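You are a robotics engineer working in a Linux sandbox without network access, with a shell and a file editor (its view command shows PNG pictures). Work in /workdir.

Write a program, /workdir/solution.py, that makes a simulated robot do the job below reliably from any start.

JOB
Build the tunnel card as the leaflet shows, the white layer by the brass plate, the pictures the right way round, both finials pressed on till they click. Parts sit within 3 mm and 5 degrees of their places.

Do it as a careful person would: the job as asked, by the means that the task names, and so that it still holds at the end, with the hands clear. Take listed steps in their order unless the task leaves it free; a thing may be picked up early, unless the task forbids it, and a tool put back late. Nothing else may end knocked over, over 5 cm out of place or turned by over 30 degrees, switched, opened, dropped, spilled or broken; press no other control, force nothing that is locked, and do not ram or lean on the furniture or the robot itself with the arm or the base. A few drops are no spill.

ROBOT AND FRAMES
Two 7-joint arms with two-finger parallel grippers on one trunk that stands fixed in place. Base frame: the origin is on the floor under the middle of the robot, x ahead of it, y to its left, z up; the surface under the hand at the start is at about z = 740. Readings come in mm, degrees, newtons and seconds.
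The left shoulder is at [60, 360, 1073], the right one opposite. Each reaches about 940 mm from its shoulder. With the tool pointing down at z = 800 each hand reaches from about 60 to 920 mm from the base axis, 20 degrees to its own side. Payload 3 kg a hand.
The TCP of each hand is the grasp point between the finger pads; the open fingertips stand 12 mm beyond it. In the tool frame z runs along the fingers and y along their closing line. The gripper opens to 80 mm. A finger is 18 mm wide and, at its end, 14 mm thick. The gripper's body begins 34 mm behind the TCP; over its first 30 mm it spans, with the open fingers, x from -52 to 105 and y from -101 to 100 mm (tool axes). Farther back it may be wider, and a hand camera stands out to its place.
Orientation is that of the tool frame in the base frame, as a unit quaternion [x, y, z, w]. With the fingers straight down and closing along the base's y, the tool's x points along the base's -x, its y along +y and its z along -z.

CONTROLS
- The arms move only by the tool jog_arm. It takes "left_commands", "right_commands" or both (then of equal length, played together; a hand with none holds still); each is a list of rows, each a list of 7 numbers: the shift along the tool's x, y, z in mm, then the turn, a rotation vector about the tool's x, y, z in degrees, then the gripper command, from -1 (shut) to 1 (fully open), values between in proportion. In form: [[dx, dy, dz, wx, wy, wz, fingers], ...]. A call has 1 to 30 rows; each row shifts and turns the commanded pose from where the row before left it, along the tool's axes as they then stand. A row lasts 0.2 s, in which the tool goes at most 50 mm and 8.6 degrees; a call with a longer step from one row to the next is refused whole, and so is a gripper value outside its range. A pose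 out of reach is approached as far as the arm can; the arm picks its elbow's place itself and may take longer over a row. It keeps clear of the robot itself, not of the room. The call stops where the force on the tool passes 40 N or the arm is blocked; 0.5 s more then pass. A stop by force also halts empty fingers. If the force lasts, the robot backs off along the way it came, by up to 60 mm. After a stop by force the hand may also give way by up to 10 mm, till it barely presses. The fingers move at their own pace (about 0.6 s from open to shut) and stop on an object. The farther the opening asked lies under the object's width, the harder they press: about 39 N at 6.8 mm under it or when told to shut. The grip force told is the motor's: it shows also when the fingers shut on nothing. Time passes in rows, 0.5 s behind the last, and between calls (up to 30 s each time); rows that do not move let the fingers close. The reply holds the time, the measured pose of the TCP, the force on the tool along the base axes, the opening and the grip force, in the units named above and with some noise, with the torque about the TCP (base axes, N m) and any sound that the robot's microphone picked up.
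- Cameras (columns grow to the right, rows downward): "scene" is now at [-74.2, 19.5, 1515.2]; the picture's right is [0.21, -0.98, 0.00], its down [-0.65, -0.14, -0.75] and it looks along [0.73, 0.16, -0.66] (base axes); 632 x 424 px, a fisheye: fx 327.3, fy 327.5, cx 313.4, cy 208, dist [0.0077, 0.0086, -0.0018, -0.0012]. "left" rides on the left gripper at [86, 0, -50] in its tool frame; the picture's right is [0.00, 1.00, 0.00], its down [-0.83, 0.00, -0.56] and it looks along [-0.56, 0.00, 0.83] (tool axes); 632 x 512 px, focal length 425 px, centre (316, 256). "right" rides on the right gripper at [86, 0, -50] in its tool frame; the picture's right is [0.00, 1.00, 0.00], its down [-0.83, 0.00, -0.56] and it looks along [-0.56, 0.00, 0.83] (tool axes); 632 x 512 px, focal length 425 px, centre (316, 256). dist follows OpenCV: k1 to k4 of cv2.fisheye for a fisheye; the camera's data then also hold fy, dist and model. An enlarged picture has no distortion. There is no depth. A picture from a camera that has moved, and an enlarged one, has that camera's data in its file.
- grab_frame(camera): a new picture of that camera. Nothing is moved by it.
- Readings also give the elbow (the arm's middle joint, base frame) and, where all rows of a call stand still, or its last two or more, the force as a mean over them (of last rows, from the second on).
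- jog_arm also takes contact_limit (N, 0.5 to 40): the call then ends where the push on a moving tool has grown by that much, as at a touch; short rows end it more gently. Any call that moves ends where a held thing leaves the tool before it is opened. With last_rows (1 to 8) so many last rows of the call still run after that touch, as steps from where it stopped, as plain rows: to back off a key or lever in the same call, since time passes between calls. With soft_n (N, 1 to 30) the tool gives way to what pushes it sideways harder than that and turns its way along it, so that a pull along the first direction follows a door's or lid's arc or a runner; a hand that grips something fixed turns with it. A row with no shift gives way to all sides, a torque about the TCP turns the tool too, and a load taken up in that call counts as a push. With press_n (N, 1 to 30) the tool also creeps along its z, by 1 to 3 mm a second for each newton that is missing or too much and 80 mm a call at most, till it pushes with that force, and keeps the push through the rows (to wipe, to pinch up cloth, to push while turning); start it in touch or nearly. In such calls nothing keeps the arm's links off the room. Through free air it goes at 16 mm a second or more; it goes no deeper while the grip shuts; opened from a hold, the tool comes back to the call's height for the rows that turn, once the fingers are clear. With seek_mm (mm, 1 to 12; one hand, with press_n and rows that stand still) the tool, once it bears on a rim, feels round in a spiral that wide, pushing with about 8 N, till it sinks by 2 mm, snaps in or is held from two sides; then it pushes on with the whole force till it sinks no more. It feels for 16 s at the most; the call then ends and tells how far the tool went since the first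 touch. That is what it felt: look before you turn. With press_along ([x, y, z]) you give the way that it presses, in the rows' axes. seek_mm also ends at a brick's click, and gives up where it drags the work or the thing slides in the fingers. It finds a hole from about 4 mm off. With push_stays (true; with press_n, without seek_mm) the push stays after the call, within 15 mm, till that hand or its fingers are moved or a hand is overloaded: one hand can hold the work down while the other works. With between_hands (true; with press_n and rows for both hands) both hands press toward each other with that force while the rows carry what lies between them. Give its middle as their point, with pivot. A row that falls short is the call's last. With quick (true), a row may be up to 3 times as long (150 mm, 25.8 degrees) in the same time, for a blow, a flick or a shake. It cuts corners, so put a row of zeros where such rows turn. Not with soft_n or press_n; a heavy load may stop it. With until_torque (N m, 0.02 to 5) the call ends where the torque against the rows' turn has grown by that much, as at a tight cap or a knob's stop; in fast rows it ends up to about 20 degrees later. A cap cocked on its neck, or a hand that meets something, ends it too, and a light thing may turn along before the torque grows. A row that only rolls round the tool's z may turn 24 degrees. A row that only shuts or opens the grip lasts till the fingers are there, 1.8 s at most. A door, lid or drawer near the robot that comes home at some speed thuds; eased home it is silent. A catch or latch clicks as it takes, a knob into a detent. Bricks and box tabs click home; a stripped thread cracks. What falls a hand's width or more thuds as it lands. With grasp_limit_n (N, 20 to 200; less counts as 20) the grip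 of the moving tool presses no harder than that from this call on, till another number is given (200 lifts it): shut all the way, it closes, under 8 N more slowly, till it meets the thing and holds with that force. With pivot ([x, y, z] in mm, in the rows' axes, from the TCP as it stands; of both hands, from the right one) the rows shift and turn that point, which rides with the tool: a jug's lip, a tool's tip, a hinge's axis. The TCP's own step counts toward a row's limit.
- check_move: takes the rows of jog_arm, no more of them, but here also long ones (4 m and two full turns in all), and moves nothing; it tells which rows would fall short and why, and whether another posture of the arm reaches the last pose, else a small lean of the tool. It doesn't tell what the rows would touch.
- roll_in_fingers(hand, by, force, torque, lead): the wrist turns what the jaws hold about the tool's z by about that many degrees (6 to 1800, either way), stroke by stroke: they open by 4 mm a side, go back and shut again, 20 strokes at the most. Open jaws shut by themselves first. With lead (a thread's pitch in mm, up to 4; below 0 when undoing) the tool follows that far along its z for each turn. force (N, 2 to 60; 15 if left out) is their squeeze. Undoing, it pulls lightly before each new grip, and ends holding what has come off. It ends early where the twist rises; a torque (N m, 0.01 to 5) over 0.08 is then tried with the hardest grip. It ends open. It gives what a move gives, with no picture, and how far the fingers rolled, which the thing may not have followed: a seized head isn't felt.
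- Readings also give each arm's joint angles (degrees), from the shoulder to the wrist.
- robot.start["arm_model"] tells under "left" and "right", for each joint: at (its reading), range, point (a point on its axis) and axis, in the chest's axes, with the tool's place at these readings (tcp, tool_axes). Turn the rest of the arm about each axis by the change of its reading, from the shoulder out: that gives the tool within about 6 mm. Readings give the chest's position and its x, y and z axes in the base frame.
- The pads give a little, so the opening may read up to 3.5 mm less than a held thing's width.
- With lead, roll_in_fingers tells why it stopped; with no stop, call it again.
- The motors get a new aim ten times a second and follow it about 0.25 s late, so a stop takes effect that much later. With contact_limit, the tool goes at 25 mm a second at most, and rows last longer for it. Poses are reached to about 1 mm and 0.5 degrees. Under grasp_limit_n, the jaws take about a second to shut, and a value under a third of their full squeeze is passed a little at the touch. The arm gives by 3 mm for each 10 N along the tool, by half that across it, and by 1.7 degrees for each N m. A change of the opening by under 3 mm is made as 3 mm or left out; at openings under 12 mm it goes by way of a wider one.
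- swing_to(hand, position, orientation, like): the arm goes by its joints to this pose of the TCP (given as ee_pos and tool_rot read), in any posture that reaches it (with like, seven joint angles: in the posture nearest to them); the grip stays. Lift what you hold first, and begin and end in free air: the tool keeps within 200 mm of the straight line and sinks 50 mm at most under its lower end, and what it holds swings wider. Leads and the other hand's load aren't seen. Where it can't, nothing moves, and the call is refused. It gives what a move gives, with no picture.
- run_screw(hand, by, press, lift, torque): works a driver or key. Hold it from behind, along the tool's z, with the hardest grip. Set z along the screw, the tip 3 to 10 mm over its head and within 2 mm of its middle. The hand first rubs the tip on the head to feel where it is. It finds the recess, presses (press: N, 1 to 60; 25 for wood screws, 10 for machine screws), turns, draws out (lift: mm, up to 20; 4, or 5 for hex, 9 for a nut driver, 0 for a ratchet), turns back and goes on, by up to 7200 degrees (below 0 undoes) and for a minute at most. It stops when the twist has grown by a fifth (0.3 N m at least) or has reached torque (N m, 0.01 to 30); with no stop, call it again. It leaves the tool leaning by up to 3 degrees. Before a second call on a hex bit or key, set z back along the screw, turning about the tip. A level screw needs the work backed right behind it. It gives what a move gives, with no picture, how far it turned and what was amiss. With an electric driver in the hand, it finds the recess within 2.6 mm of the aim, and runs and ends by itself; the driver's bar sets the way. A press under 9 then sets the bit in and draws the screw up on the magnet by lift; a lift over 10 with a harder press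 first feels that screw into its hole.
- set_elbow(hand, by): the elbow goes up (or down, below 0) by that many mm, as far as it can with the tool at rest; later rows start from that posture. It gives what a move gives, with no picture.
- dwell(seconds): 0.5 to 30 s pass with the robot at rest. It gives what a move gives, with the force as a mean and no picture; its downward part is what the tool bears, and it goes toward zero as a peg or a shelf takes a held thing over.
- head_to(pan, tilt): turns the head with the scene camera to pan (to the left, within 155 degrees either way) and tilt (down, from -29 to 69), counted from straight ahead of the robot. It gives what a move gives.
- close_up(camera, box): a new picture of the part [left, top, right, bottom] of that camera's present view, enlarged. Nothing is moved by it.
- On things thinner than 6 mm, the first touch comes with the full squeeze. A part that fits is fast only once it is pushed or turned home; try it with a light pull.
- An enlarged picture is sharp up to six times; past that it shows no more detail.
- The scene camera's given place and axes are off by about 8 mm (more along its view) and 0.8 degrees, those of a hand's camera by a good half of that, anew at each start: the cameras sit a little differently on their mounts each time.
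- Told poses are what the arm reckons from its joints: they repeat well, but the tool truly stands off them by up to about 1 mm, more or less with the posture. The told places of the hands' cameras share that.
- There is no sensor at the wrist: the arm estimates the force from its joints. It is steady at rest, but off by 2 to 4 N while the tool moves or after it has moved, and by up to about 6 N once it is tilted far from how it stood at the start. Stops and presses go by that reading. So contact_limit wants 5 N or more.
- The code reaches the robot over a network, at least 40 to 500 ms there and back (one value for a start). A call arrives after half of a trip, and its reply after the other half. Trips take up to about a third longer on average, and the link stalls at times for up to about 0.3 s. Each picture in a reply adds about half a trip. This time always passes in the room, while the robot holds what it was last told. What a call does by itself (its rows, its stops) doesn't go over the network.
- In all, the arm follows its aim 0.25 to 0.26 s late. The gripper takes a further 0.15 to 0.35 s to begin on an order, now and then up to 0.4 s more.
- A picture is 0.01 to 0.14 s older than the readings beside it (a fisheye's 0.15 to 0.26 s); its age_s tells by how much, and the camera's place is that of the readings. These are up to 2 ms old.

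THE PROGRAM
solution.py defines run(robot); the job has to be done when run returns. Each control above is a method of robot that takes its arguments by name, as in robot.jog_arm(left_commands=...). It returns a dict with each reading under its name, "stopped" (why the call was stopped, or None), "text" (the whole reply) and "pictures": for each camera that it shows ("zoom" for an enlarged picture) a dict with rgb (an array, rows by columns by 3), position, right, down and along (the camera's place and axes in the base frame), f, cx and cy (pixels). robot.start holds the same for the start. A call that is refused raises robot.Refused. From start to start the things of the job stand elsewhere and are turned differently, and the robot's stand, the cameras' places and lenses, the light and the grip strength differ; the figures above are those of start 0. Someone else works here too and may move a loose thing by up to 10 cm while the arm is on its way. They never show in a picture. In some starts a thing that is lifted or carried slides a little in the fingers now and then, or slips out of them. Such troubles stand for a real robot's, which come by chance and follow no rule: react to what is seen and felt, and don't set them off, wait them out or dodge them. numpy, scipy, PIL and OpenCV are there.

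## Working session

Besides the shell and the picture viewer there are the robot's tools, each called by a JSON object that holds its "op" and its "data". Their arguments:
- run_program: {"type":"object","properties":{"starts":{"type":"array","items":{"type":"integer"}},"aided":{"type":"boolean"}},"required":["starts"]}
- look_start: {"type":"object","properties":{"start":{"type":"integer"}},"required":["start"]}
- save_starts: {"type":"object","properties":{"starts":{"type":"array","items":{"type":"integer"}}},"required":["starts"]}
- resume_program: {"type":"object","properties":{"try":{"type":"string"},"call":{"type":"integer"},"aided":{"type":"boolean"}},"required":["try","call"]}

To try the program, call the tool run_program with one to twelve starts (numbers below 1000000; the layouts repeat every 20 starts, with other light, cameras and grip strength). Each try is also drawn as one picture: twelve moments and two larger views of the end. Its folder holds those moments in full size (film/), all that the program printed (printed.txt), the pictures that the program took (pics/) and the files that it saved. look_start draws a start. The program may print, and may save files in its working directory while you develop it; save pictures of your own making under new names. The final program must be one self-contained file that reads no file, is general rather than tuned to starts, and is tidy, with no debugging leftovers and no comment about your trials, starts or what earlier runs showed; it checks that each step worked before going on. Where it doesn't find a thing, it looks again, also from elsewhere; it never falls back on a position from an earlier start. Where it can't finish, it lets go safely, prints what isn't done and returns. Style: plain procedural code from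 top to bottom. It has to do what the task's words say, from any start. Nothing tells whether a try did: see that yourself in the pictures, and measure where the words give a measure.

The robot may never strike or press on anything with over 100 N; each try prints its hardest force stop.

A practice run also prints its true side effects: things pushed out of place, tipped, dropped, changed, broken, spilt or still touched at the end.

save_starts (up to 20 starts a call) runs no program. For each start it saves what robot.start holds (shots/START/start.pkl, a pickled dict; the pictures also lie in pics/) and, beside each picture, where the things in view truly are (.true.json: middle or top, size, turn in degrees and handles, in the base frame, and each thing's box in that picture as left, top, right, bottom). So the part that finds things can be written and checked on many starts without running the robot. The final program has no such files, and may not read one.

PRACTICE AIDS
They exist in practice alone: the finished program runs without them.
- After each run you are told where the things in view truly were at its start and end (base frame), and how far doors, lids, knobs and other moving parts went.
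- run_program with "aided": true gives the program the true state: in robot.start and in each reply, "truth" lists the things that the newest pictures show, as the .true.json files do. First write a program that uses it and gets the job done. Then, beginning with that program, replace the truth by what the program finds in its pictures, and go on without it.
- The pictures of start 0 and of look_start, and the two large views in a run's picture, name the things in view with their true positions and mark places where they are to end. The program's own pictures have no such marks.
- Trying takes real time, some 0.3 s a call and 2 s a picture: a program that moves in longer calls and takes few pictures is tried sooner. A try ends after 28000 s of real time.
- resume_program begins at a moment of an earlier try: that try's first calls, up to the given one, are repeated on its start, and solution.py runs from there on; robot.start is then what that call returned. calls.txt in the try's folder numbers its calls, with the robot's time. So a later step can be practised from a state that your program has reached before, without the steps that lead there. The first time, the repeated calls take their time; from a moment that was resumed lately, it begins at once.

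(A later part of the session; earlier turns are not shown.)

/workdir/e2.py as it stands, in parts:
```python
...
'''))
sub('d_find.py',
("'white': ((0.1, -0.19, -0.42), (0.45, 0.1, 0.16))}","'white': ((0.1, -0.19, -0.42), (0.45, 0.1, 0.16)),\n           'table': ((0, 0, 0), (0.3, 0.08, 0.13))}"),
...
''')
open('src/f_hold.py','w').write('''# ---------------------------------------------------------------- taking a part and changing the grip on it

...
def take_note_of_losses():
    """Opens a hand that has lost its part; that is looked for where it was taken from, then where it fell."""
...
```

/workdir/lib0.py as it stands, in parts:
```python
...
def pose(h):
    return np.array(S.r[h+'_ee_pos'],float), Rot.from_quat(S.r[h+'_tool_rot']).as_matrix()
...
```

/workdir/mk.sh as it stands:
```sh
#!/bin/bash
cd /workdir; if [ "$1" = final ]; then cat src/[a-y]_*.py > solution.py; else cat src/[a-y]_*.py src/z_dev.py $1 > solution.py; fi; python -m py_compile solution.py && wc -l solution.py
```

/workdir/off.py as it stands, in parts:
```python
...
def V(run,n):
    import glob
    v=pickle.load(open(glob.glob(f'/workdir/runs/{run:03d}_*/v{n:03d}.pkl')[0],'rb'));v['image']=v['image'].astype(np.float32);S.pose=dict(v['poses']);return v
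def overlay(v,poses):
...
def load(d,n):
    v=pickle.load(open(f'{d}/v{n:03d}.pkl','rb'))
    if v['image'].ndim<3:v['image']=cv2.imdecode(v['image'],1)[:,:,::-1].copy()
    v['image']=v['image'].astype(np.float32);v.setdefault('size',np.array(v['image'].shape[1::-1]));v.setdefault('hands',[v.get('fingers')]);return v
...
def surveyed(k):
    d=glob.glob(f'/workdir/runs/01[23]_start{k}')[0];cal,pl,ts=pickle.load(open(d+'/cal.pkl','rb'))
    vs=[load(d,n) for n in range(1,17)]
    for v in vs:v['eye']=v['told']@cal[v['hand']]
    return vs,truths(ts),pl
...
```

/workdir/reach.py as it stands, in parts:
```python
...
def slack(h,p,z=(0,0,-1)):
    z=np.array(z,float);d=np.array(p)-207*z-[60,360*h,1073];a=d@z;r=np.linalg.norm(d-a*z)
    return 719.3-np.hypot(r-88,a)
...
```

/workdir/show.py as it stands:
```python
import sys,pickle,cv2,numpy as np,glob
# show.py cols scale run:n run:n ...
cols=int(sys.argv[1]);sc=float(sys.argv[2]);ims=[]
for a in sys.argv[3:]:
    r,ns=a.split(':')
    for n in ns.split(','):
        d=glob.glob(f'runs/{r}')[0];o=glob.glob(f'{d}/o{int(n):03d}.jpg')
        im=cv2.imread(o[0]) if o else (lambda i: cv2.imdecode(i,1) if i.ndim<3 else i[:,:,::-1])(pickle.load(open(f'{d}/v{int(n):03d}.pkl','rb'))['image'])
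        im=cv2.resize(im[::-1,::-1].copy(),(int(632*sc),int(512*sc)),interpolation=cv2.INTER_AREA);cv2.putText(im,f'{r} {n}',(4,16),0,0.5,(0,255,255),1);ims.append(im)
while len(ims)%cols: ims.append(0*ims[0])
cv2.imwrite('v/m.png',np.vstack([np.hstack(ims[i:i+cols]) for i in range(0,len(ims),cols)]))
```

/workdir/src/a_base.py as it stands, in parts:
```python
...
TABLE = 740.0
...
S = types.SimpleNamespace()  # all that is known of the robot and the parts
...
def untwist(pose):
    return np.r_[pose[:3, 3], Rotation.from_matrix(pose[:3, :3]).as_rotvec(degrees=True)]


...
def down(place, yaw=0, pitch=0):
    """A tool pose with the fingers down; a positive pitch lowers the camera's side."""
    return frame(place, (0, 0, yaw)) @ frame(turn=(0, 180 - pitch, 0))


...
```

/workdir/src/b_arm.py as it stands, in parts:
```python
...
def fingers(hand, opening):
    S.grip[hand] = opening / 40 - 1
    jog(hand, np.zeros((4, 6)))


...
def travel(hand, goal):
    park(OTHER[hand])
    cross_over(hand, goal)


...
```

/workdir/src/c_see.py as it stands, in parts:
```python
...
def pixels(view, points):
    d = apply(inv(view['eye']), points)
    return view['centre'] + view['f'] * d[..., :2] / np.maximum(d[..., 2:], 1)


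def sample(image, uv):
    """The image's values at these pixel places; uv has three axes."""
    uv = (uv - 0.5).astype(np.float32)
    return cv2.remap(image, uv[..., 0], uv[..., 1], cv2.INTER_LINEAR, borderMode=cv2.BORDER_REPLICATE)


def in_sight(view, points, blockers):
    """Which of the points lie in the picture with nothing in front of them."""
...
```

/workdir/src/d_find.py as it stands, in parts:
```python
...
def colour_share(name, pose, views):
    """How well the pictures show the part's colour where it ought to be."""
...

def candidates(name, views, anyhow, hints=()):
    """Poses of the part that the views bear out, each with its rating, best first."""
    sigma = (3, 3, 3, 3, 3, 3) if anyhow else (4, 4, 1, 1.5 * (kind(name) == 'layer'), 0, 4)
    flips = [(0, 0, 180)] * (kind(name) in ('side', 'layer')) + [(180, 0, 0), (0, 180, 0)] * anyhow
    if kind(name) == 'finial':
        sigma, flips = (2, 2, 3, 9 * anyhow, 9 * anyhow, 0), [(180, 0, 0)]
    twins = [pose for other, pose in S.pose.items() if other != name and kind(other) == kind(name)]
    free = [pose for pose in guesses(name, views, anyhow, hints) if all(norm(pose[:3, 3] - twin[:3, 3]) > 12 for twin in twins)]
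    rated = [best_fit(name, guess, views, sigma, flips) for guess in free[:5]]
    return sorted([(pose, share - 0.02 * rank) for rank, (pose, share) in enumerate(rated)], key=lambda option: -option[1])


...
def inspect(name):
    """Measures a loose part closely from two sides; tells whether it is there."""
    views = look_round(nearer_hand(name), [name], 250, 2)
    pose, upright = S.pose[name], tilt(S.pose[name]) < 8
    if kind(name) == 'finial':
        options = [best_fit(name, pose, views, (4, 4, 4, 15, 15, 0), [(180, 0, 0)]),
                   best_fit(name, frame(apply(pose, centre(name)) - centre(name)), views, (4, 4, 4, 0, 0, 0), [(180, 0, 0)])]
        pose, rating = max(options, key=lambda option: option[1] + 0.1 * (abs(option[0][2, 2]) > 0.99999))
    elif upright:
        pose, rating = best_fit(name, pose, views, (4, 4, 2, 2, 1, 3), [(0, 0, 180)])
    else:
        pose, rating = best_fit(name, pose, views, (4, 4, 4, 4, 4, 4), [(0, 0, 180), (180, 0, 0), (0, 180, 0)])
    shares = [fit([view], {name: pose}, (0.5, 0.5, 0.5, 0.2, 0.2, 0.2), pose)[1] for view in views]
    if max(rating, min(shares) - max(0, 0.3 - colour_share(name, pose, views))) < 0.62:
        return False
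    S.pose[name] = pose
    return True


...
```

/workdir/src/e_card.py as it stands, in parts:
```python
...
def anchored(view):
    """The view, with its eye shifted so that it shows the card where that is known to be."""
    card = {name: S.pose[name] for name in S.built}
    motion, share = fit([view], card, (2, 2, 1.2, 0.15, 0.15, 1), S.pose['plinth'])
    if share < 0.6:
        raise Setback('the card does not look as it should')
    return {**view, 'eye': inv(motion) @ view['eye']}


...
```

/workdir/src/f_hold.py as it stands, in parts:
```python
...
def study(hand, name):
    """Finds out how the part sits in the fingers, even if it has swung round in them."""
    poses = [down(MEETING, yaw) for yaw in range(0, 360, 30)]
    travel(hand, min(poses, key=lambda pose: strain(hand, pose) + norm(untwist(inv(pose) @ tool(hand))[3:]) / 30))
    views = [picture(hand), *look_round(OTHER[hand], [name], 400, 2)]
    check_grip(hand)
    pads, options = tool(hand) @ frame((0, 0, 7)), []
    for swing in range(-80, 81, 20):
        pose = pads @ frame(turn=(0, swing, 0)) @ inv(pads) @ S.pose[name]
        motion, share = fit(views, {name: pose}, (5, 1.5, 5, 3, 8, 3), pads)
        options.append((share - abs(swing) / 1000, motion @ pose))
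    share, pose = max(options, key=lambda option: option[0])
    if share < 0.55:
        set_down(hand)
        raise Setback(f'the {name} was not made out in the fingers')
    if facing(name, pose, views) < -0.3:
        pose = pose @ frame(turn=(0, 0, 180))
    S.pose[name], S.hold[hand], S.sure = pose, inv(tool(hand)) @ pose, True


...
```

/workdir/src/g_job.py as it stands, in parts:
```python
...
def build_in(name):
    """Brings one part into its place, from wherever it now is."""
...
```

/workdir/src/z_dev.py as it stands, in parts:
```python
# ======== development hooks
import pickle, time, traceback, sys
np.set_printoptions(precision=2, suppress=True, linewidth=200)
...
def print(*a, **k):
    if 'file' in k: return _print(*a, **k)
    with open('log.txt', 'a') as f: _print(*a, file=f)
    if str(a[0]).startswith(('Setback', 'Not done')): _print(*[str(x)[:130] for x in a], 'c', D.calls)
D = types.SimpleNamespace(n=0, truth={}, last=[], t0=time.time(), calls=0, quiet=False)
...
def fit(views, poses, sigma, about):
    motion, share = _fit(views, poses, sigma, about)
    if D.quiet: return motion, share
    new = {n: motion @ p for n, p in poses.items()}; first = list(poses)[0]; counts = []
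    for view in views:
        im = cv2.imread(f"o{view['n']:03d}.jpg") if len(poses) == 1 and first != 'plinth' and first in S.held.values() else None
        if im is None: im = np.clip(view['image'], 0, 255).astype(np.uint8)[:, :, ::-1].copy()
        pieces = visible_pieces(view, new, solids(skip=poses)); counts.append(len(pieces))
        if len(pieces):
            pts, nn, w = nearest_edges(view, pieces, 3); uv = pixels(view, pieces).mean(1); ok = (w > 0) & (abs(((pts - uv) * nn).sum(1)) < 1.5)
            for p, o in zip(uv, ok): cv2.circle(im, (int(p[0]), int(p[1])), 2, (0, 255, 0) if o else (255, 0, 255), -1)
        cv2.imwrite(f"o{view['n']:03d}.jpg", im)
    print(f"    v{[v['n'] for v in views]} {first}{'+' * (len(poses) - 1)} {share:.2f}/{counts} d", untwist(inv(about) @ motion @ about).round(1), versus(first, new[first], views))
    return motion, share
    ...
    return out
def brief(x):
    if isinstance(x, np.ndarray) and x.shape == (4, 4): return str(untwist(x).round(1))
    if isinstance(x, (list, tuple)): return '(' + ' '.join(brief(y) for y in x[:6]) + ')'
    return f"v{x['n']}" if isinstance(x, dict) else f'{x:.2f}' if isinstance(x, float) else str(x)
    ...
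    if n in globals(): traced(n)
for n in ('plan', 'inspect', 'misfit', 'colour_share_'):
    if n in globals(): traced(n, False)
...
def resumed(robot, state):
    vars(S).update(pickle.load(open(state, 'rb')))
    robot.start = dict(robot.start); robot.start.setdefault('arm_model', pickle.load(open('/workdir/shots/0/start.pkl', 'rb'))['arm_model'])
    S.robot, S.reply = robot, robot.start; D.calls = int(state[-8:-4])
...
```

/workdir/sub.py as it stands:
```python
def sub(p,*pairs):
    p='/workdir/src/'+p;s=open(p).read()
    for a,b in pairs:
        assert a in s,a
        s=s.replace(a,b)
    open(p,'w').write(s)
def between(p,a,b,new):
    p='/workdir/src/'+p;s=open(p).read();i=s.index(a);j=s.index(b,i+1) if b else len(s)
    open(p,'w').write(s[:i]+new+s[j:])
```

{"op": "resume_program", "data": {"try": "014_start47", "call": 39, "aided": true}}

```text
start 47: the program ran to its end; ended at 277 s after 94 calls; force stops 0; side effects: none; picture: runs/015_start47/film.png
truly, at the start (base frame, mm): tunnel card plinth middle [705.0, 11.0, 750.0], turned -165.0 degrees; yellow sky layer middle [646.0, 179.0, 791.0], turned -90.0 degrees; purple cliff layer middle [772.0, 180.0, 791.0], turned -90.0 degrees; red boat layer middle [562.0, 178.0, 791.0], turned -90.0 degrees; blue wave layer middle [688.0, 179.0, 791.0], turned -90.0 degrees; green dune layer middle [605.0, 179.0, 791.0], turned -90.0 degrees; white window layer middle [728.0, 179.0, 791.0], turned -90.0 degrees; grooved side middle [731.0, -151.0, 806.0], turned -80.0 degrees; grooved side middle [746.0, -230.0, 806.0], turned -80.0 degrees; top bar middle [595.0, -217.0, 760.0], turned -80.0 degrees; blue finial middle [647.0, -183.0, 756.0], turned -80.0 degrees; blue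 finial middle [676.0, -246.0, 756.0], turned 138.0 degrees; frame rest middle [671.0, -203.0, 750.0], turned -80.0 degrees; number five card middle [658.0, -403.0, 762.0], turned -90.0 degrees; layer stand middle [667.0, 179.0, 751.0], turned -90.0 degrees; number eight card middle [744.0, -403.0, 762.0], turned -90.0 degrees
truly, at the end (base frame, mm): tunnel card plinth middle [705.0, 11.0, 750.0], turned -165.0 degrees; yellow sky layer middle [646.0, 179.0, 791.0], turned -90.0 degrees; purple cliff layer middle [772.0, 180.0, 791.0], turned -90.0 degrees; red boat layer middle [450.0, 204.0, 741.0], turned -180.0 degrees; blue wave layer middle [688.0, 179.0, 791.0], turned -90.0 degrees; green dune layer middle [603.0, 179.0, 791.0], turned -90.0 degrees; white window layer middle [728.0, 179.0, 791.0], turned -90.0 degrees; grooved side middle [450.0, 1.0, 796.0], turned -90.0 degrees; grooved side middle [746.0, -230.0, 806.0], turned -80.0 degrees; top bar middle [595.0, -217.0, 760.0], turned -80.0 degrees; blue finial middle [647.0, -183.0, 756.0], turned -80.0 degrees; blue finial middle [676.0, -246.0, 756.0], turned 138.0 degrees; layer stand middle [667.0, 179.0, 751.0], turned -90.0 degrees; number nine card middle [658.0, -515.0, 762.0], turned -90.0 degrees; number five card middle [658.0, -403.0, 762.0], turned -90.0 degrees; frame rest middle [671.0, -203.0, 750.0], turned -80.0 degrees
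[ WARN:0@210.865] global loadsave.cpp:275 findDecoder imread_('o015.jpg'): can't open/read file: check file path/integrity
[ WARN:0@210.877] global loadsave.cpp:275 findDecoder imread_('o016.jpg'): can't open/read file: check file path/integrity
[ WARN:0@210.884] global loadsave.cpp:275 findDecoder imread_('o017.jpg'): can't open/read file: check file path/integrity
[ WARN:0@308.652] global loadsave.cpp:275 findDecoder imread_('o024.jpg'): can't open/read file: check file path/integrity
[ WARN:0@308.658] global loadsave.cpp:275 findDecoder imread_('o025.jpg'): can't open/read file: check file path/integrity
[ WARN:0@308.666] global loadsave.cpp:275 findDecoder imread_('o026.jpg'): can't open/read file: check file path/integrity
end t 276.7 real 321 calls 133
```

```bash
cd /workdir; sed -i "s/^import pickle, time, traceback, sys/import pickle, time, traceback, sys, os/; s/if len(poses) == 1 and first != 'plinth' and first in S.held.values() else None/if len(poses) == 1 and first != 'plinth' and first in S.held.values() and len(views) < 3 and os.path.exists(f\"o{view['n']:03d}.jpg\") else None/" src/z_dev.py; cut -c1-150 runs/015_start47/log.txt | awk '/v\[[0-9]+, [0-9]+, [0-9]+\]/{n++; if (n%9!=5) next} {print}'
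```

```text
  survey () c 39 t 73.6
    v[9, 10] red layer 0.78/[143, 90] d [-0.3 -0.2  1.3 -0.4  0.2 -0.3] vs [ 0.5 -0.5  1.1] tilt 0/0 yaw -90/-90
    v[9, 10] red layer 0.72/[140, 96] d [ 0.2  0.2  1.4  0.4 -0.1 -0.3] vs [ 0.5 -0.6  1.1] tilt 0/0 yaw 90/-90
    v[9] red layer 0.80/[143] d [ 0.   0.1 -0.1 -0.  -0.   0. ] vs [ 0.6 -0.5  1. ] tilt 0/0 yaw -90/-90
    v[10] red layer 0.76/[89] d [ 0.  -0.1 -0.1  0.1  0.  -0. ] vs [ 0.5 -0.5  1. ] tilt 0/0 yaw -90/-90
    inspect (red layer) -> True
  take (red layer) c 64 t 117.4
    plan (red layer) -> (left ([  0.   0.  -3.   0. 180.   0.] 3 30 0.00) 0)
    v[11] red layer 0.93/[83] d [ 0.8  0.6 -0.  -0.5 -0.  -0.3] vs [ 0.7 -1.3  1.1] tilt 0/0 yaw -90/-90
  set_down (left) c 71 t 130.1
    [stopped] stopped in row 14 (left hand): the force on the tool changed by as much as was asked; the commanded pose now lies on the row's line, as 
  build_in (red layer) c 75 t 142.6
    v[12, 13] red layer 0.85/[121, 96] d [-1.7  0.2 -0.4  0.1  0.2 -0.3] vs [-1.2  0.   0.7] tilt 0/0 yaw -0/0
    v[12, 13] red layer 0.77/[122, 98] d [ 1.6 -0.2 -0.3 -0.1 -0.2 -0.3] vs [-1.1  0.   0.8] tilt 0/0 yaw 180/0
    v[12] red layer 0.88/[121] d [ 0.1  0.1 -0.1  0.  -0.   0. ] vs [-1.1  0.1  0.6] tilt 0/0 yaw -0/0
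    v[13] red layer 0.80/[96] d [ 0.  -0.  -0.1 -0.   0.  -0. ] vs [-1.2 -0.1  0.5] tilt 0/0 yaw -0/0
    inspect (red layer) -> True
    misfit (red layer) -> (247.74 -19.32 164.80)
    misfit (red layer) -> (247.74 -19.32 164.80)
  take (red layer) c 80 t 154.1
    plan (red layer) -> (right ([  0.   0.  -3. 180.   0.   0.] 3 30 0.00) 0)
    v[14] red layer 1.00/[86] d [ 0.7 -0.3  0.2 -0.3 -0.   0.1] vs [-0.4 -0.5  0.8] tilt 0/0 yaw -0/0
  study (right red layer) c 88 t 171.9
    v[15, 16, 17] red layer 0.69/[63, 126, 81] d [ 0.2  0.6  0.6 -0.1  0.1 -0.2] vs [-0.5 -0.8  0.1] tilt 1/0 yaw 0/0
READY red layer [  0.3   1.   -2.2 180.   -0.7  -0.6]
    v[18, 19] first side 0.85/[190, 143] d [-1.6  0.7  0.3 -0.1  0.1 -0.2] vs [-0.6 -0.2  0.3] tilt 0/0 yaw -80/-80
    v[18, 19] first side 0.42/[118, 238] d [ 1.6 -0.4  0.2 -0.2 -0.1 -0. ] vs [-0.9 -0.2  0.2] tilt 0/0 yaw 100/-80
    v[18] first side 0.86/[190] d [-0.   0.1  0.1  0.   0.   0. ] vs [-0.5 -0.1  0.3] tilt 0/0 yaw -80/-80
    v[19] first side 0.83/[143] d [ 0.  -0.  -0.1 -0.  -0.  -0. ] vs [-0.6 -0.2  0.2] tilt 0/0 yaw -80/-80
    inspect (first side) -> True
  take (first side) c 101 t 204.6
    plan (first side) -> (left ([   0.     0.    -6.  -110.4  110.4   29.6] 11 30 5.00) 0)
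    v[20] first side 0.79/[92] d [ 0.8  1.1 -0.1  0.4 -0.2 -0.1] vs [ 0.9 -0.9  0.2] tilt 0/0 yaw -80/-80
  set_down (left) c 109 t 223.3
    [stopped] stopped in row 12 (left hand): the force on the tool changed by as much as was asked; the commanded pose now lies on the row's line, as 
  build_in (first side) c 113 t 234.5
    v[21, 22] first side 0.84/[131, 137] d [-0.8 -1.3  0.9  0.2  0.1 -0.2] vs [-0.  -1.3  1.7] tilt 0/0 yaw -90/-90
    v[21, 22] first side 0.32/[221, 239] d [ 0.5  1.3  0.4 -0.3 -0.2 -0. ] vs [-0.1 -1.6  1.2] tilt 0/0 yaw 90/-90
    v[21] first side 0.82/[131] d [ 0.1  0.2 -0.  -0.  -0.  -0. ] vs [ 0.1 -1.4  1.6] tilt 0/0 yaw -90/-90
    v[22] first side 0.87/[137] d [ 0.1 -0.1 -0.1  0.   0.   0. ] vs [-0.1 -1.4  1.5] tilt 0/0 yaw -90/-90
    inspect (first side) -> True
    misfit (first side) -> (306.52 -7.57 75.20)
    misfit (first side) -> (306.52 -7.57 75.20)
  take (first side) c 117 t 240.5
    plan (first side) -> (left ([   0.     0.    -6.   127.3 -127.3    0. ] 11 30 0.00) 0)
    v[23] first side 0.83/[98] d [-0.5  0.5 -0.1 -0.1 -0.1  0.1] vs [ 0.3 -0.9  1.5] tilt 0/0 yaw -90/-90
  study (left first side) c 124 t 254.2
    v[24, 25, 26] first side 0.74/[66, 180, 171] d [-0.3  0.9  1.  -0.8  0.  -0.6] vs [0.3 0.4 0.1] tilt 1/0 yaw -90/-90
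READY first side [   0.5   -0.    -5.6 -126.8  127.2   -0.6]
```

```bash
cd /workdir; cat > src/r4.py <<'E'
def _run(robot):
    resumed(robot, '/workdir/runs/015_start47/s0113.pkl')
    global put
    def put(hand, name):
        study(hand, name); print('READY', name, untwist(inv(S.hold[hand])).round(1))
        travel(hand, down((450, 250 - 250 * N, TABLE + 130), 0, 0)); S.held[hand] = None; fingers(hand, 40); S.pose.pop(name)
    for N, name in enumerate(('red layer',)):
        for attempt in range(3):
            try:
                build_in(name); break
            except (Setback, S.robot.Refused) as e:
                print('Setback:', e); S.setbacks += 1; S.sure = False; take_note_of_losses()
E
./mk.sh src/r4.py; cat > lg.sh <<'E'
#!/bin/bash
# short log: lg.sh run
python - "$@" <<'P'
import sys,re,glob
for d in sorted(glob.glob('/workdir/runs/'+sys.argv[1])):
    L=open(d+'/log.txt').read().split('\n')
    if len(sys.argv)>2:
        a=int(sys.argv[2]);b=int(sys.argv[3]) if len(sys.argv)>3 else 1e9;c=0;M=[]
        for l in L:
            m=re.search(r' c (\d+)',l)
            if m:c=int(m.group(1))
            if a<=c<=b:M.append(l)
        L=M
    out=[]
    for l in L:
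        if 'misfit' in l and out and out[-1]==l: continue
        m=re.match(r'\s+(v\[.*?\] .*?) (\d\.\d\d)/',l);p=out and re.match(r'\s+(v\[.*?\] .*?) (\d\.\d\d)/',out[-1])
        if m and p and m.group(1)==p.group(1):
            if m.group(2)>p.group(2): out[-1]=l
            continue
        if m and 'plinth' in l and float(m.group(2))>0.7: continue
        out.append(l)
    print('==',d[-12:])
    for l in out: print(re.sub(r'\s+',' ',l).replace('[ ','[').replace(' ]',']').replace('the force on the tool changed by as much as was asked','force').split('; the commanded')[0][:190])
P
E
chmod +x lg.sh
```

```text
1514 solution.py
```

{"op": "resume_program", "data": {"try": "015_start47", "call": 113, "aided": true}}

```text
start 47: the program ran to its end; ended at 428 s after 80 calls; force stops 0; side effects: none; picture: runs/016_start47/film.png
truly, at the start (base frame, mm): tunnel card plinth middle [705.0, 11.0, 750.0], turned -165.0 degrees; yellow sky layer middle [646.0, 179.0, 791.0], turned -90.0 degrees; purple cliff layer middle [772.0, 180.0, 791.0], turned -90.0 degrees; red boat layer middle [562.0, 178.0, 791.0], turned -90.0 degrees; blue wave layer middle [688.0, 179.0, 791.0], turned -90.0 degrees; green dune layer middle [605.0, 179.0, 791.0], turned -90.0 degrees; white window layer middle [728.0, 179.0, 791.0], turned -90.0 degrees; grooved side middle [731.0, -151.0, 806.0], turned -80.0 degrees; grooved side middle [746.0, -230.0, 806.0], turned -80.0 degrees; top bar middle [595.0, -217.0, 760.0], turned -80.0 degrees; blue finial middle [647.0, -183.0, 756.0], turned -80.0 degrees; blue finial middle [676.0, -246.0, 756.0], turned 138.0 degrees; frame rest middle [671.0, -203.0, 750.0], turned -80.0 degrees; number five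 card middle [658.0, -403.0, 762.0], turned -90.0 degrees; layer stand middle [667.0, 179.0, 751.0], turned -90.0 degrees; number eight card middle [744.0, -403.0, 762.0], turned -90.0 degrees
truly, at the end (base frame, mm): tunnel card plinth middle [705.0, 11.0, 750.0], turned -165.0 degrees; yellow sky layer middle [646.0, 179.0, 791.0], turned -90.0 degrees; red boat layer middle [453.0, 296.0, 741.0], turned -1.0 degrees; blue wave layer middle [688.0, 179.0, 791.0], turned -90.0 degrees; green dune layer middle [603.0, 179.0, 791.0], turned -90.0 degrees; grooved side middle [710.0, -80.0, 761.0], turned -75.0 degrees; top bar middle [595.0, -217.0, 760.0], turned -80.0 degrees; blue finial middle [647.0, -183.0, 756.0], turned -80.0 degrees; blue finial middle [676.0, -246.0, 756.0], turned 138.0 degrees; layer stand middle [667.0, 179.0, 751.0], turned -90.0 degrees; hand-printed t-shirt middle [786.0, 661.0, 742.0], its own corners (two of the hem, then the upper outer ends) [[555.0, 494.0, 742.0], [555.0, 827.0, 742.0], [901.0, 913.0, 743.0], [901.0, 409.0, 743.0]], the middle of its top edge [989.0, 661.0, 742.0], 100% lying open
Setback: the fingers did not get hold of the red layer c 162
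end t 427.8 real 370 calls 193
```

```bash
cd /workdir; ./lg.sh '016*'
```

```text
== /016_start47
 build_in (red layer) c 113 t 232.7
 survey () c 113 t 232.7
 cand red layer False [1, 2, 3, 4, 5, 6, 7, 8] | 0.25 vs [63.7 -16.7 50.] tilt 1/90 yaw -91/-180 | 0.20 vs [64. 10.5 49.7] tilt 1/90 yaw -91/-180 | 0.18 vs [60.4 44.7 49.6] tilt 2/90 yaw -90
 cand red layer True [1, 2, 3, 4, 5, 6, 7, 8] | 0.76 vs [-0.3 -0.5 -1.] tilt 90/90 yaw -180/-180 | 0.38 vs [32.4 -0.1 -0.3] tilt 90/90 yaw -180/-180 | 0.32 vs [17.4 18. 1.] tilt 89/90 yaw -8
 v[9, 10] red layer 0.84/[134, 150] d [-1.1 -1.3 0.2 -0.3 -0. 0.5] vs [0.8 -0.7 0.3] tilt 90/90 yaw -180/-180
 v[9] red layer 0.97/[134] d [0.1 0.2 0. 0. 0. -0.1] vs [0.7 -0.7 0.1] tilt 90/90 yaw -180/-180
 v[10] red layer 0.86/[150] d [-0.1 -0.1 -0.1 -0. 0. -0.] vs [0.9 -0.6 0.5] tilt 90/90 yaw -180/-180
 inspect (red layer) -> True
 misfit (red layer) -> (300.53 -102.83 91.12)
 take (red layer) c 138 t 302.3
 plan (red layer) -> (left ([55. -10.8 -37. -69.3 69.3 69.3] 10 21 3.40) 0)
 v[11] red layer 0.78/[125] d [-0. -0.4 0.3 -0.2 -0. -0.1] vs [0.8 -1. 0.9] tilt 90/90 yaw -180/-180
 [stopped] stopped in row 4 (left hand): force
 study (left red layer) c 146 t 317.1
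 v[12, 13, 14] red layer 0.61/[58, 94, 91] d [-11.7 1.5 3. 0.7 4.8 0.7] vs [0.4 -16.3 -5.2] tilt 55/89 yaw 179/180
 hand_over (left red layer) c 152 t 328.3
 v[15] red layer 0.61/[85] d [-4.8 0.9 2. -1.3 2.5 1.3] vs [-20.1 -6.7 -0.2] tilt 56/80 yaw 97/99
 v[16] red layer 0.69/[81] d [0. -0. 0. 0.1 0.5 -0.1] vs [-19.8 -6.8 -0.5] tilt 56/80 yaw 97/99
 [stopped] stopped in row 6 (right hand): force
Setback: the fingers did not get hold of the red layer
 build_in (red layer) c 163 t 353.8
 study (left red layer) c 163 t 353.8
 v[17, 18, 19] red layer 0.61/[70, 106, 95] d [9.1 -1.5 -7.8 -0.2 13.9 0.5] vs [-0.1 -0.3 -0.4] tilt 89/89 yaw 90/90
 hand_over (left red layer) c 170 t 368.2
 v[20] red layer 0.88/[75] d [-0.6 -0. -0.7 0.4 0.3 -0.6] vs [0.2 -0.6 -0.4] tilt 47/47 yaw 169/170
 v[21] red layer 0.94/[77] d [-0.1 -0.1 0.2 -0. -0. 0.] vs [0. -0.7 -0.4] tilt 47/47 yaw 169/170
 study (right red layer) c 182 t 398.6
 v[22, 23, 24] red layer 0.65/[61, 106, 50] d [0.4 0.4 -0.1 0. -19.7 0.3] vs [-0.3 -1.4 -0.1] tilt 1/0 yaw 150/150
READY red layer [1. -0.5 -2.8 -0. 179.7 -0.4]
```

```bash
cd /workdir; python show.py 3 0.75 016_start47:1,5,11,12,13,14,17,18,19; python - <<'E'
import pickle
for n in (1,2,5,6,11,13,15,18,23):
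    v=pickle.load(open(f'/workdir/runs/016_start47/v{n:03d}.pkl','rb'));print(n,[(t['centre'],t['tilt']) for t in v['truth'] if 'side' in t['name']])
E
```

```text
1 [([710.0, -80.0, 761.0], 83), ([746.0, -230.0, 806.0], 0)]
2 [([710.0, -80.0, 761.0], 83), ([746.0, -230.0, 806.0], 0)]
5 [([710.0, -80.0, 761.0], 83), ([746.0, -230.0, 806.0], 0)]
6 [([710.0, -80.0, 761.0], 83), ([746.0, -230.0, 806.0], 0)]
11 [([710.0, -80.0, 761.0], 83), ([746.0, -230.0, 806.0], 0)]
13 [([710.0, -80.0, 761.0], 83), ([746.0, -230.0, 806.0], 0)]
15 [([710.0, -80.0, 761.0], 83), ([746.0, -230.0, 806.0], 0)]
18 [([710.0, -80.0, 761.0], 83), ([746.0, -230.0, 806.0], 0)]
23 [([710.0, -80.0, 761.0], 83), ([746.0, -230.0, 806.0], 0)]
```

View /workdir/v/m.png

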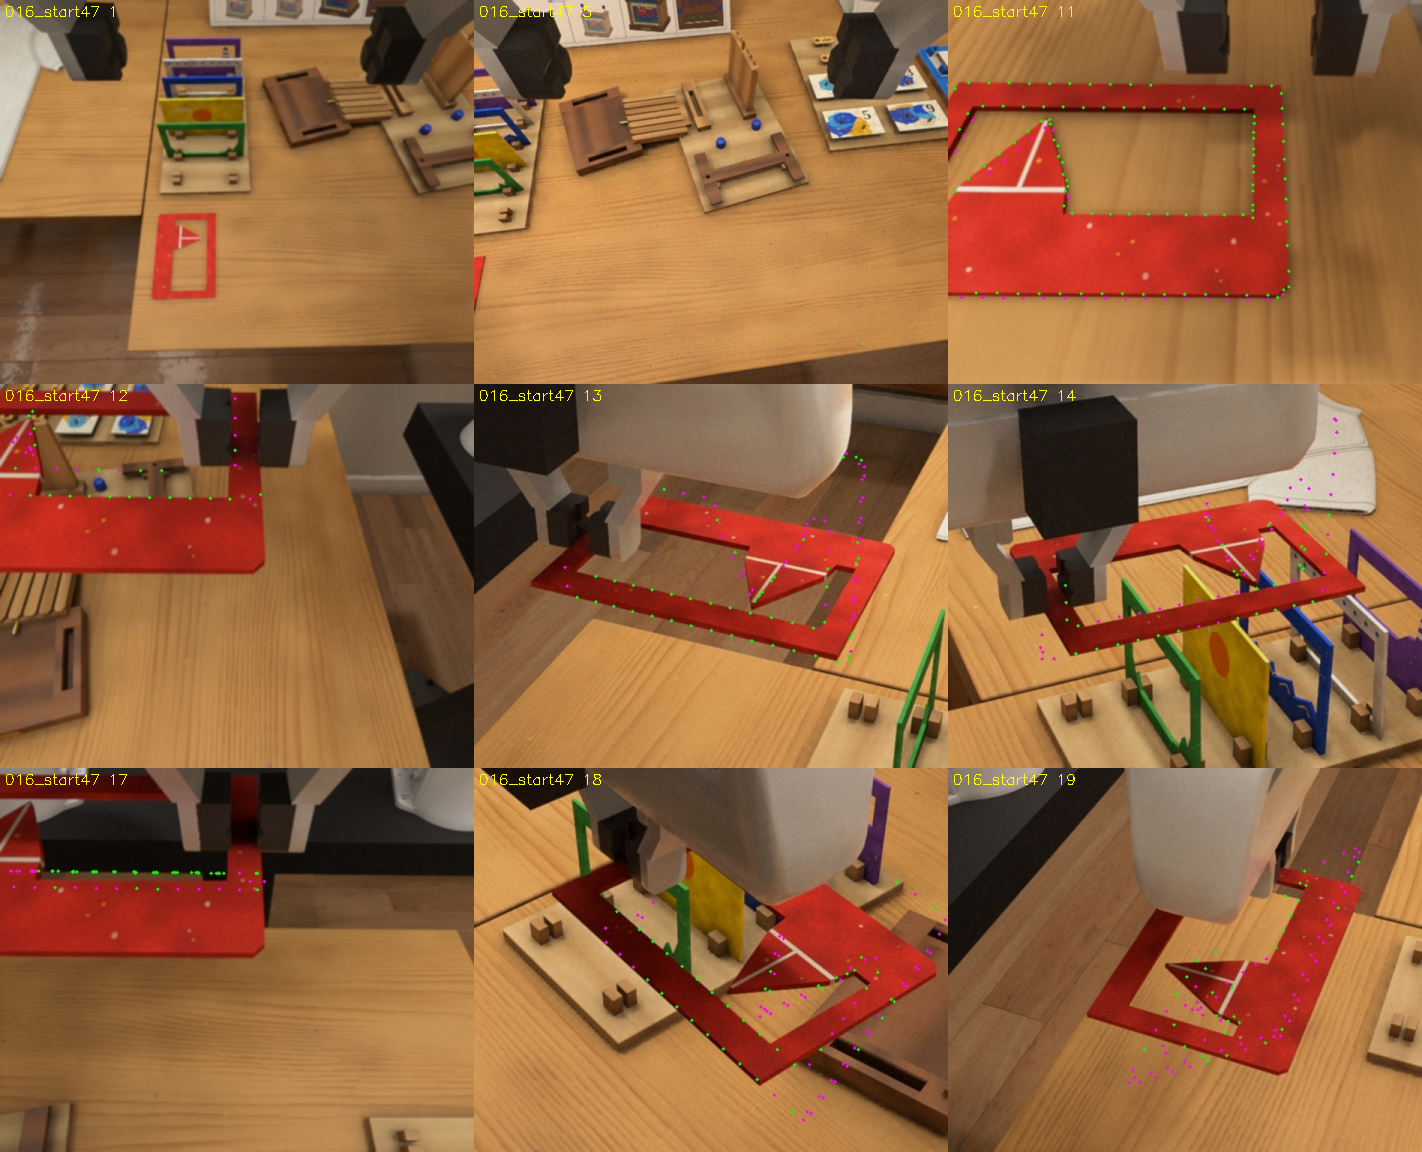

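```bash
cd /workdir; python - <<'E'
from sub import *
sub('d_find.py',("""    shares = [fit([view], {name: pose}, (0.5, 0.5, 0.5, 0.2, 0.2, 0.2), pose)[1] for view in views]
    if max(rating, min(shares) - max(0, 0.3 - colour_share(name, pose, views))) < 0.62:
""","""    if max(rating, min(ratings(name, pose, views, 0.5))) < 0.62:
"""),
("def candidates(",'''def ratings(name, pose, views, slack):
    """How well each view by itself bears the pose out, given so much slack."""
    sigma, lack = np.multiply((1, 1, 1, 0.4, 0.4, 0.4), slack), max(0, 0.3 - colour_share(name, pose, views))
    return [fit([view], {name: pose}, sigma, pose)[1] - lack for view in views]


def candidates('''))
sub('f_hold.py',("""        motion, share = fit(views, {name: pose}, (5, 1.5, 5, 3, 8, 3), pads)
        options.append((share - abs(swing) / 1000, motion @ pose))
""","""        pose = fit(views, {name: pose}, (5, 1.5, 5, 3, 8, 3), pads)[0] @ pose
        options.append((np.mean(ratings(name, pose, views, 1)) - abs(swing) / 1000, pose))
"""),("if share < 0.55:\n        set_down","if share < 0.6:\n        set_down"))
sub('z_dev.py',("for n in ('plan', 'inspect', 'misfit', 'colour_share_'):","for n in ('plan', 'inspect', 'misfit', 'ratings'):"),
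("def brief(x):","""_ratings = ratings
def ratings(*a):
    q = D.quiet; D.quiet = True; out = _ratings(*a); D.quiet = q
    return out
def brief(x):"""))
E
cat > src/r4.py <<'E'
def _run(robot):
    resumed(robot, '/workdir/runs/015_start47/s0113.pkl')
    for N, name in enumerate(('first side',)):
        for attempt in range(3):
            try:
                build_in(name); break
            except (Setback, S.robot.Refused) as e:
                print('Setback:', e); S.setbacks += 1; S.sure = False; take_note_of_losses()
E
./mk.sh src/r4.py; sed -i "s/        if m and 'plinth' in l/        if 'ratings' in l: l=re.sub(r'\\\\(.*?\\\\) \\\\S+\\\\) ','',l)\n&/" lg.sh
```

```text
1519 solution.py
```

{"op": "resume_program", "data": {"try": "015_start47", "call": 113, "aided": true}}

```text
start 47: the program ran to its end; ended at 356 s after 54 calls; force stops 0; side effects: tc side1 is still touched; picture: runs/017_start47/film.png
truly, at the start (base frame, mm): tunnel card plinth middle [705.0, 11.0, 750.0], turned -165.0 degrees; yellow sky layer middle [646.0, 179.0, 791.0], turned -90.0 degrees; purple cliff layer middle [772.0, 180.0, 791.0], turned -90.0 degrees; red boat layer middle [562.0, 178.0, 791.0], turned -90.0 degrees; blue wave layer middle [688.0, 179.0, 791.0], turned -90.0 degrees; green dune layer middle [605.0, 179.0, 791.0], turned -90.0 degrees; white window layer middle [728.0, 179.0, 791.0], turned -90.0 degrees; grooved side middle [731.0, -151.0, 806.0], turned -80.0 degrees; grooved side middle [746.0, -230.0, 806.0], turned -80.0 degrees; top bar middle [595.0, -217.0, 760.0], turned -80.0 degrees; blue finial middle [647.0, -183.0, 756.0], turned -80.0 degrees; blue finial middle [676.0, -246.0, 756.0], turned 138.0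 degrees; frame rest middle [671.0, -203.0, 750.0], turned -80.0 degrees; number five card middle [658.0, -403.0, 762.0], turned -90.0 degrees; layer stand middle [667.0, 179.0, 751.0], turned -90.0 degrees; number eight card middle [744.0, -403.0, 762.0], turned -90.0 degrees
truly, at the end (base frame, mm): tunnel card plinth middle [705.0, 11.0, 750.0], turned -165.0 degrees; yellow sky layer middle [646.0, 179.0, 791.0], turned -90.0 degrees; purple cliff layer middle [772.0, 180.0, 791.0], turned -90.0 degrees; red boat layer middle [450.0, 204.0, 741.0], turned -180.0 degrees; blue wave layer middle [688.0, 179.0, 791.0], turned -90.0 degrees; green dune layer middle [603.0, 179.0, 791.0], turned -90.0 degrees; white window layer middle [728.0, 179.0, 791.0], turned -90.0 degrees; grooved side middle [710.0, -80.0, 761.0], turned -75.0 degrees; grooved side middle [746.0, -233.0, 806.0], turned -80.0 degrees; top bar middle [595.0, -217.0, 760.0], turned -80.0 degrees; blue finial middle [647.0, -183.0, 756.0], turned -80.0 degrees; blue finial middle [676.0, -246.0, 756.0], turned 138.0 degrees; frame rest middle [671.0, -203.0, 750.0], turned -80.0 degrees; number eight card middle [744.0, -403.0, 762.0], turned -90.0 degrees; number five card middle [658.0, -403.0, 762.0], turned -90.0 degrees; wish tag middle [812.0, -415.0, 758.0], turned -90.0 degrees
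Setback: the fingers did not get hold of the first side c 147
Setback: the fingers did not get hold of the first side c 157
Setback: the fingers did not get hold of the first side c 167
end t 356.0 real 148 calls 167
```

```bash
cd /workdir; ./lg.sh '017*'
```

```text
== /017_start47
 build_in (first side) c 113 t 232.7
 v[1, 2] first side 0.13/[222, 238] d [-0.2 -1. -0.5 0. -0. -0.4] vs [-248.8 79.6 35.3] tilt 0/83 yaw 90/-75
 ratings -> (0.09 0.17)
 inspect (first side) -> False
 survey () c 117 t 239.2
 cand first side False [3, 4, 5, 6, 7, 8, 9, 10] | 0.60 vs [212. -50.3 0.1] tilt 0/0 yaw 8/-80 | 0.56 vs [-373.6 18.6 44.9] tilt 0/83 yaw -178/-75 | 0.48 vs [220.5 -36.6 -0.1] tilt 0/0 yaw 4
 cand first side True [3, 4, 5, 6, 7, 8, 9, 10] | 0.87 vs [-1.3 -1.5 0.3] tilt 83/83 yaw -74/-75 | 0.61 vs [128.3 55.1 -16.3] tilt 109/0 yaw -1/-80 | 0.58 vs [-151. -206.5 -15.3] tilt 94/0 y
 v[11, 12] first side 0.90/[292, 275] d [-0.4 0.5 1.6 0.2 0.8 0.1] vs [-1.1 0.2 0.1] tilt 83/83 yaw -74/-75
 ratings -> (0.89 0.91)
 inspect (first side) -> True
 misfit (first side) -> (89.67 -81.44 113.31)
 take (first side) c 141 t 300.8
 plan (first side) -> (right ([6.8 0. -97.2 -0. -105. -0.] 60 74 2.50) 0)
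 v[13] first side 0.95/[208] d [0.4 1.6 0.4 0.1 0.1 -0.] vs [0.5 0.8 0.5] tilt 83/83 yaw -75/-75
 [stopped] stopped in row 5 (right hand): force
Setback: the fingers did not get hold of the first side
 build_in (first side) c 147 t 311.9
 v[14, 15] first side 0.88/[291, 283] d [-0.4 -1.3 -0.2 0.1 0.3 -0.1] vs [-0.8 0.4 0.1] tilt 82/83 yaw -76/-75
 ratings -> (0.82 0.82)
 inspect (first side) -> True
 misfit (first side) -> (89.48 -81.16 113.11)
 take (first side) c 151 t 319.6
 plan (first side) -> (right ([6.8 0. -97.2 -0. -105. -0.] 60 74 2.50) 0)
 v[16] first side 0.95/[204] d [0.4 1.4 -0.1 -0. -0. 0.1] vs [0.6 0.5 0.5] tilt 82/83 yaw -75/-75
 [stopped] stopped in row 5 (right hand): force
Setback: the fingers did not get hold of the first side
 build_in (first side) c 157 t 333.6
 v[17, 18] first side 0.86/[313, 284] d [-1. -1.2 0.4 -0.1 -0. -0.3] vs [-0.7 0.8 -0.4] tilt 82/83 yaw -77/-75
 ratings -> (0.79 0.80)
 inspect (first side) -> True
 misfit (first side) -> (89.08 -81.74 112.95)
 take (first side) c 161 t 341.6
 plan (first side) -> (right ([8.7 0. -101.3 0. -75. 0.] 60 74 4.50) 0)
 v[19] first side 0.99/[210] d [1.2 1. -0.4 0. -0.1 0.3] vs [0.4 0.4 0.7] tilt 82/83 yaw -75/-75
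 [stopped] stopped in row 4 (right hand): force
Setback: the fingers did not get hold of the first side
```

```bash
cd /workdir; python show.py 2 0.9 017_start47:11,12,13,19; grep -E "^right (14[4-7]|16[5-7]) " runs/017_start47/jog.txt | cut -c1-150
```

```text
right 145 3 [ 720.5 -130.6  783.   112.1  134.1   -8.2] [ 18.  50.   3.  86. -13.  47. 109.] 95 [-0.2  1.8  0.7] 73.7 None
right 146 6 [ 719.7 -131.9  772.5  112.1  134.    -8.1] [ 18.  51.   3.  86. -13.  46. 109.] 95 [-0.6  1.5  1.2] 73.7 stopped in row 5 (right hand): t
right 147 4 [ 719.5 -126.7  804.9  111.8  133.8   -8.4] [ 19.  48.   3.  87. -13.  48. 109.] 97 [0.9 0.9 0. ] 73.7 None
right 165 3 [ 722.2 -145.4  783.1 -103.8 -123.5  -19.9] [ 4. 50. 12. 90. 20. 42. 77.] 107 [ 1.9  1.8 -0.5] 73.7 None
right 166 6 [ 722.3 -143.1  775.6 -103.8 -123.6  -20.1] [ 4. 51. 12. 90. 20. 42. 77.] 106 [ 0.6  1.6 -0.4] 73.7 stopped in row 4 (right hand): the for
right 167 4 [ 723.7 -154.8  804.5 -103.  -123.5  -19.8] [ 3. 47. 12. 91. 20. 45. 77.] 110 [ 2.3  1.8 -2.2] 73.7 None
```

View /workdir/v/m.png

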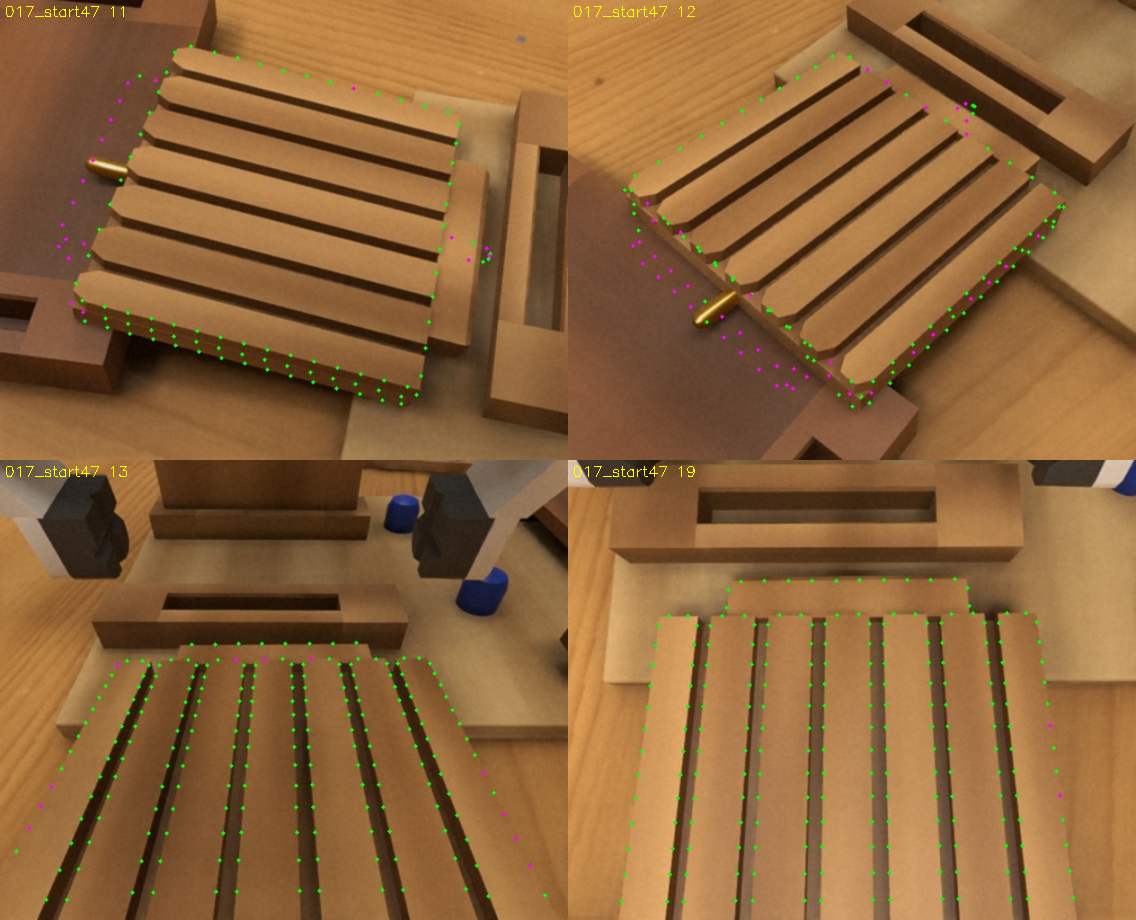

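```bash
cd /workdir; cat > t20.py <<'E'
from off import *
def top(vs,x0,x1,y0,y1,s):
    X,Y=np.meshgrid(np.arange(x1,x0,-s),np.arange(y1,y0,-s),indexing='ij');P=np.stack([X,Y,X*0+740.],-1);out=np.zeros((*X.shape,3),np.uint8)
    for v in vs[::-1]:
        ok=in_sight(v,P.reshape(-1,3),[]).reshape(X.shape);out[ok]=np.clip(sample(v['image'],pixels(v,P)),0,255)[ok]
    out=out[:,:,::-1].copy()
    for x in range(x0//100*100+100,x1,100): cv2.putText(out,f'-{x}',(0,int((x1-x)/s)+4),0,0.35,(0,255,255))
    for y in range(y0//100*100+100,y1,200): cv2.putText(out,f'|{y}',(int((y1-y)/s)-2,10),0,0.35,(0,255,255))
    return out
ims=[top([load('runs/016_start47',n) for n in (17,12,1,5)],0,600,-500,500,3)]
for k in (20,22,23,25,26,28,31,33,34,36,39):
    vs,_,_=surveyed(k);ims.append(top([vs[i] for i in (0,4,2,6,3,7)],0,600,-500,500,3))
cv2.imwrite('v/m.png',np.vstack([np.hstack(ims[i:i+4]) for i in range(0,12,4)]))
E
./mk.sh final; python t20.py
```

```text
1403 solution.py
```

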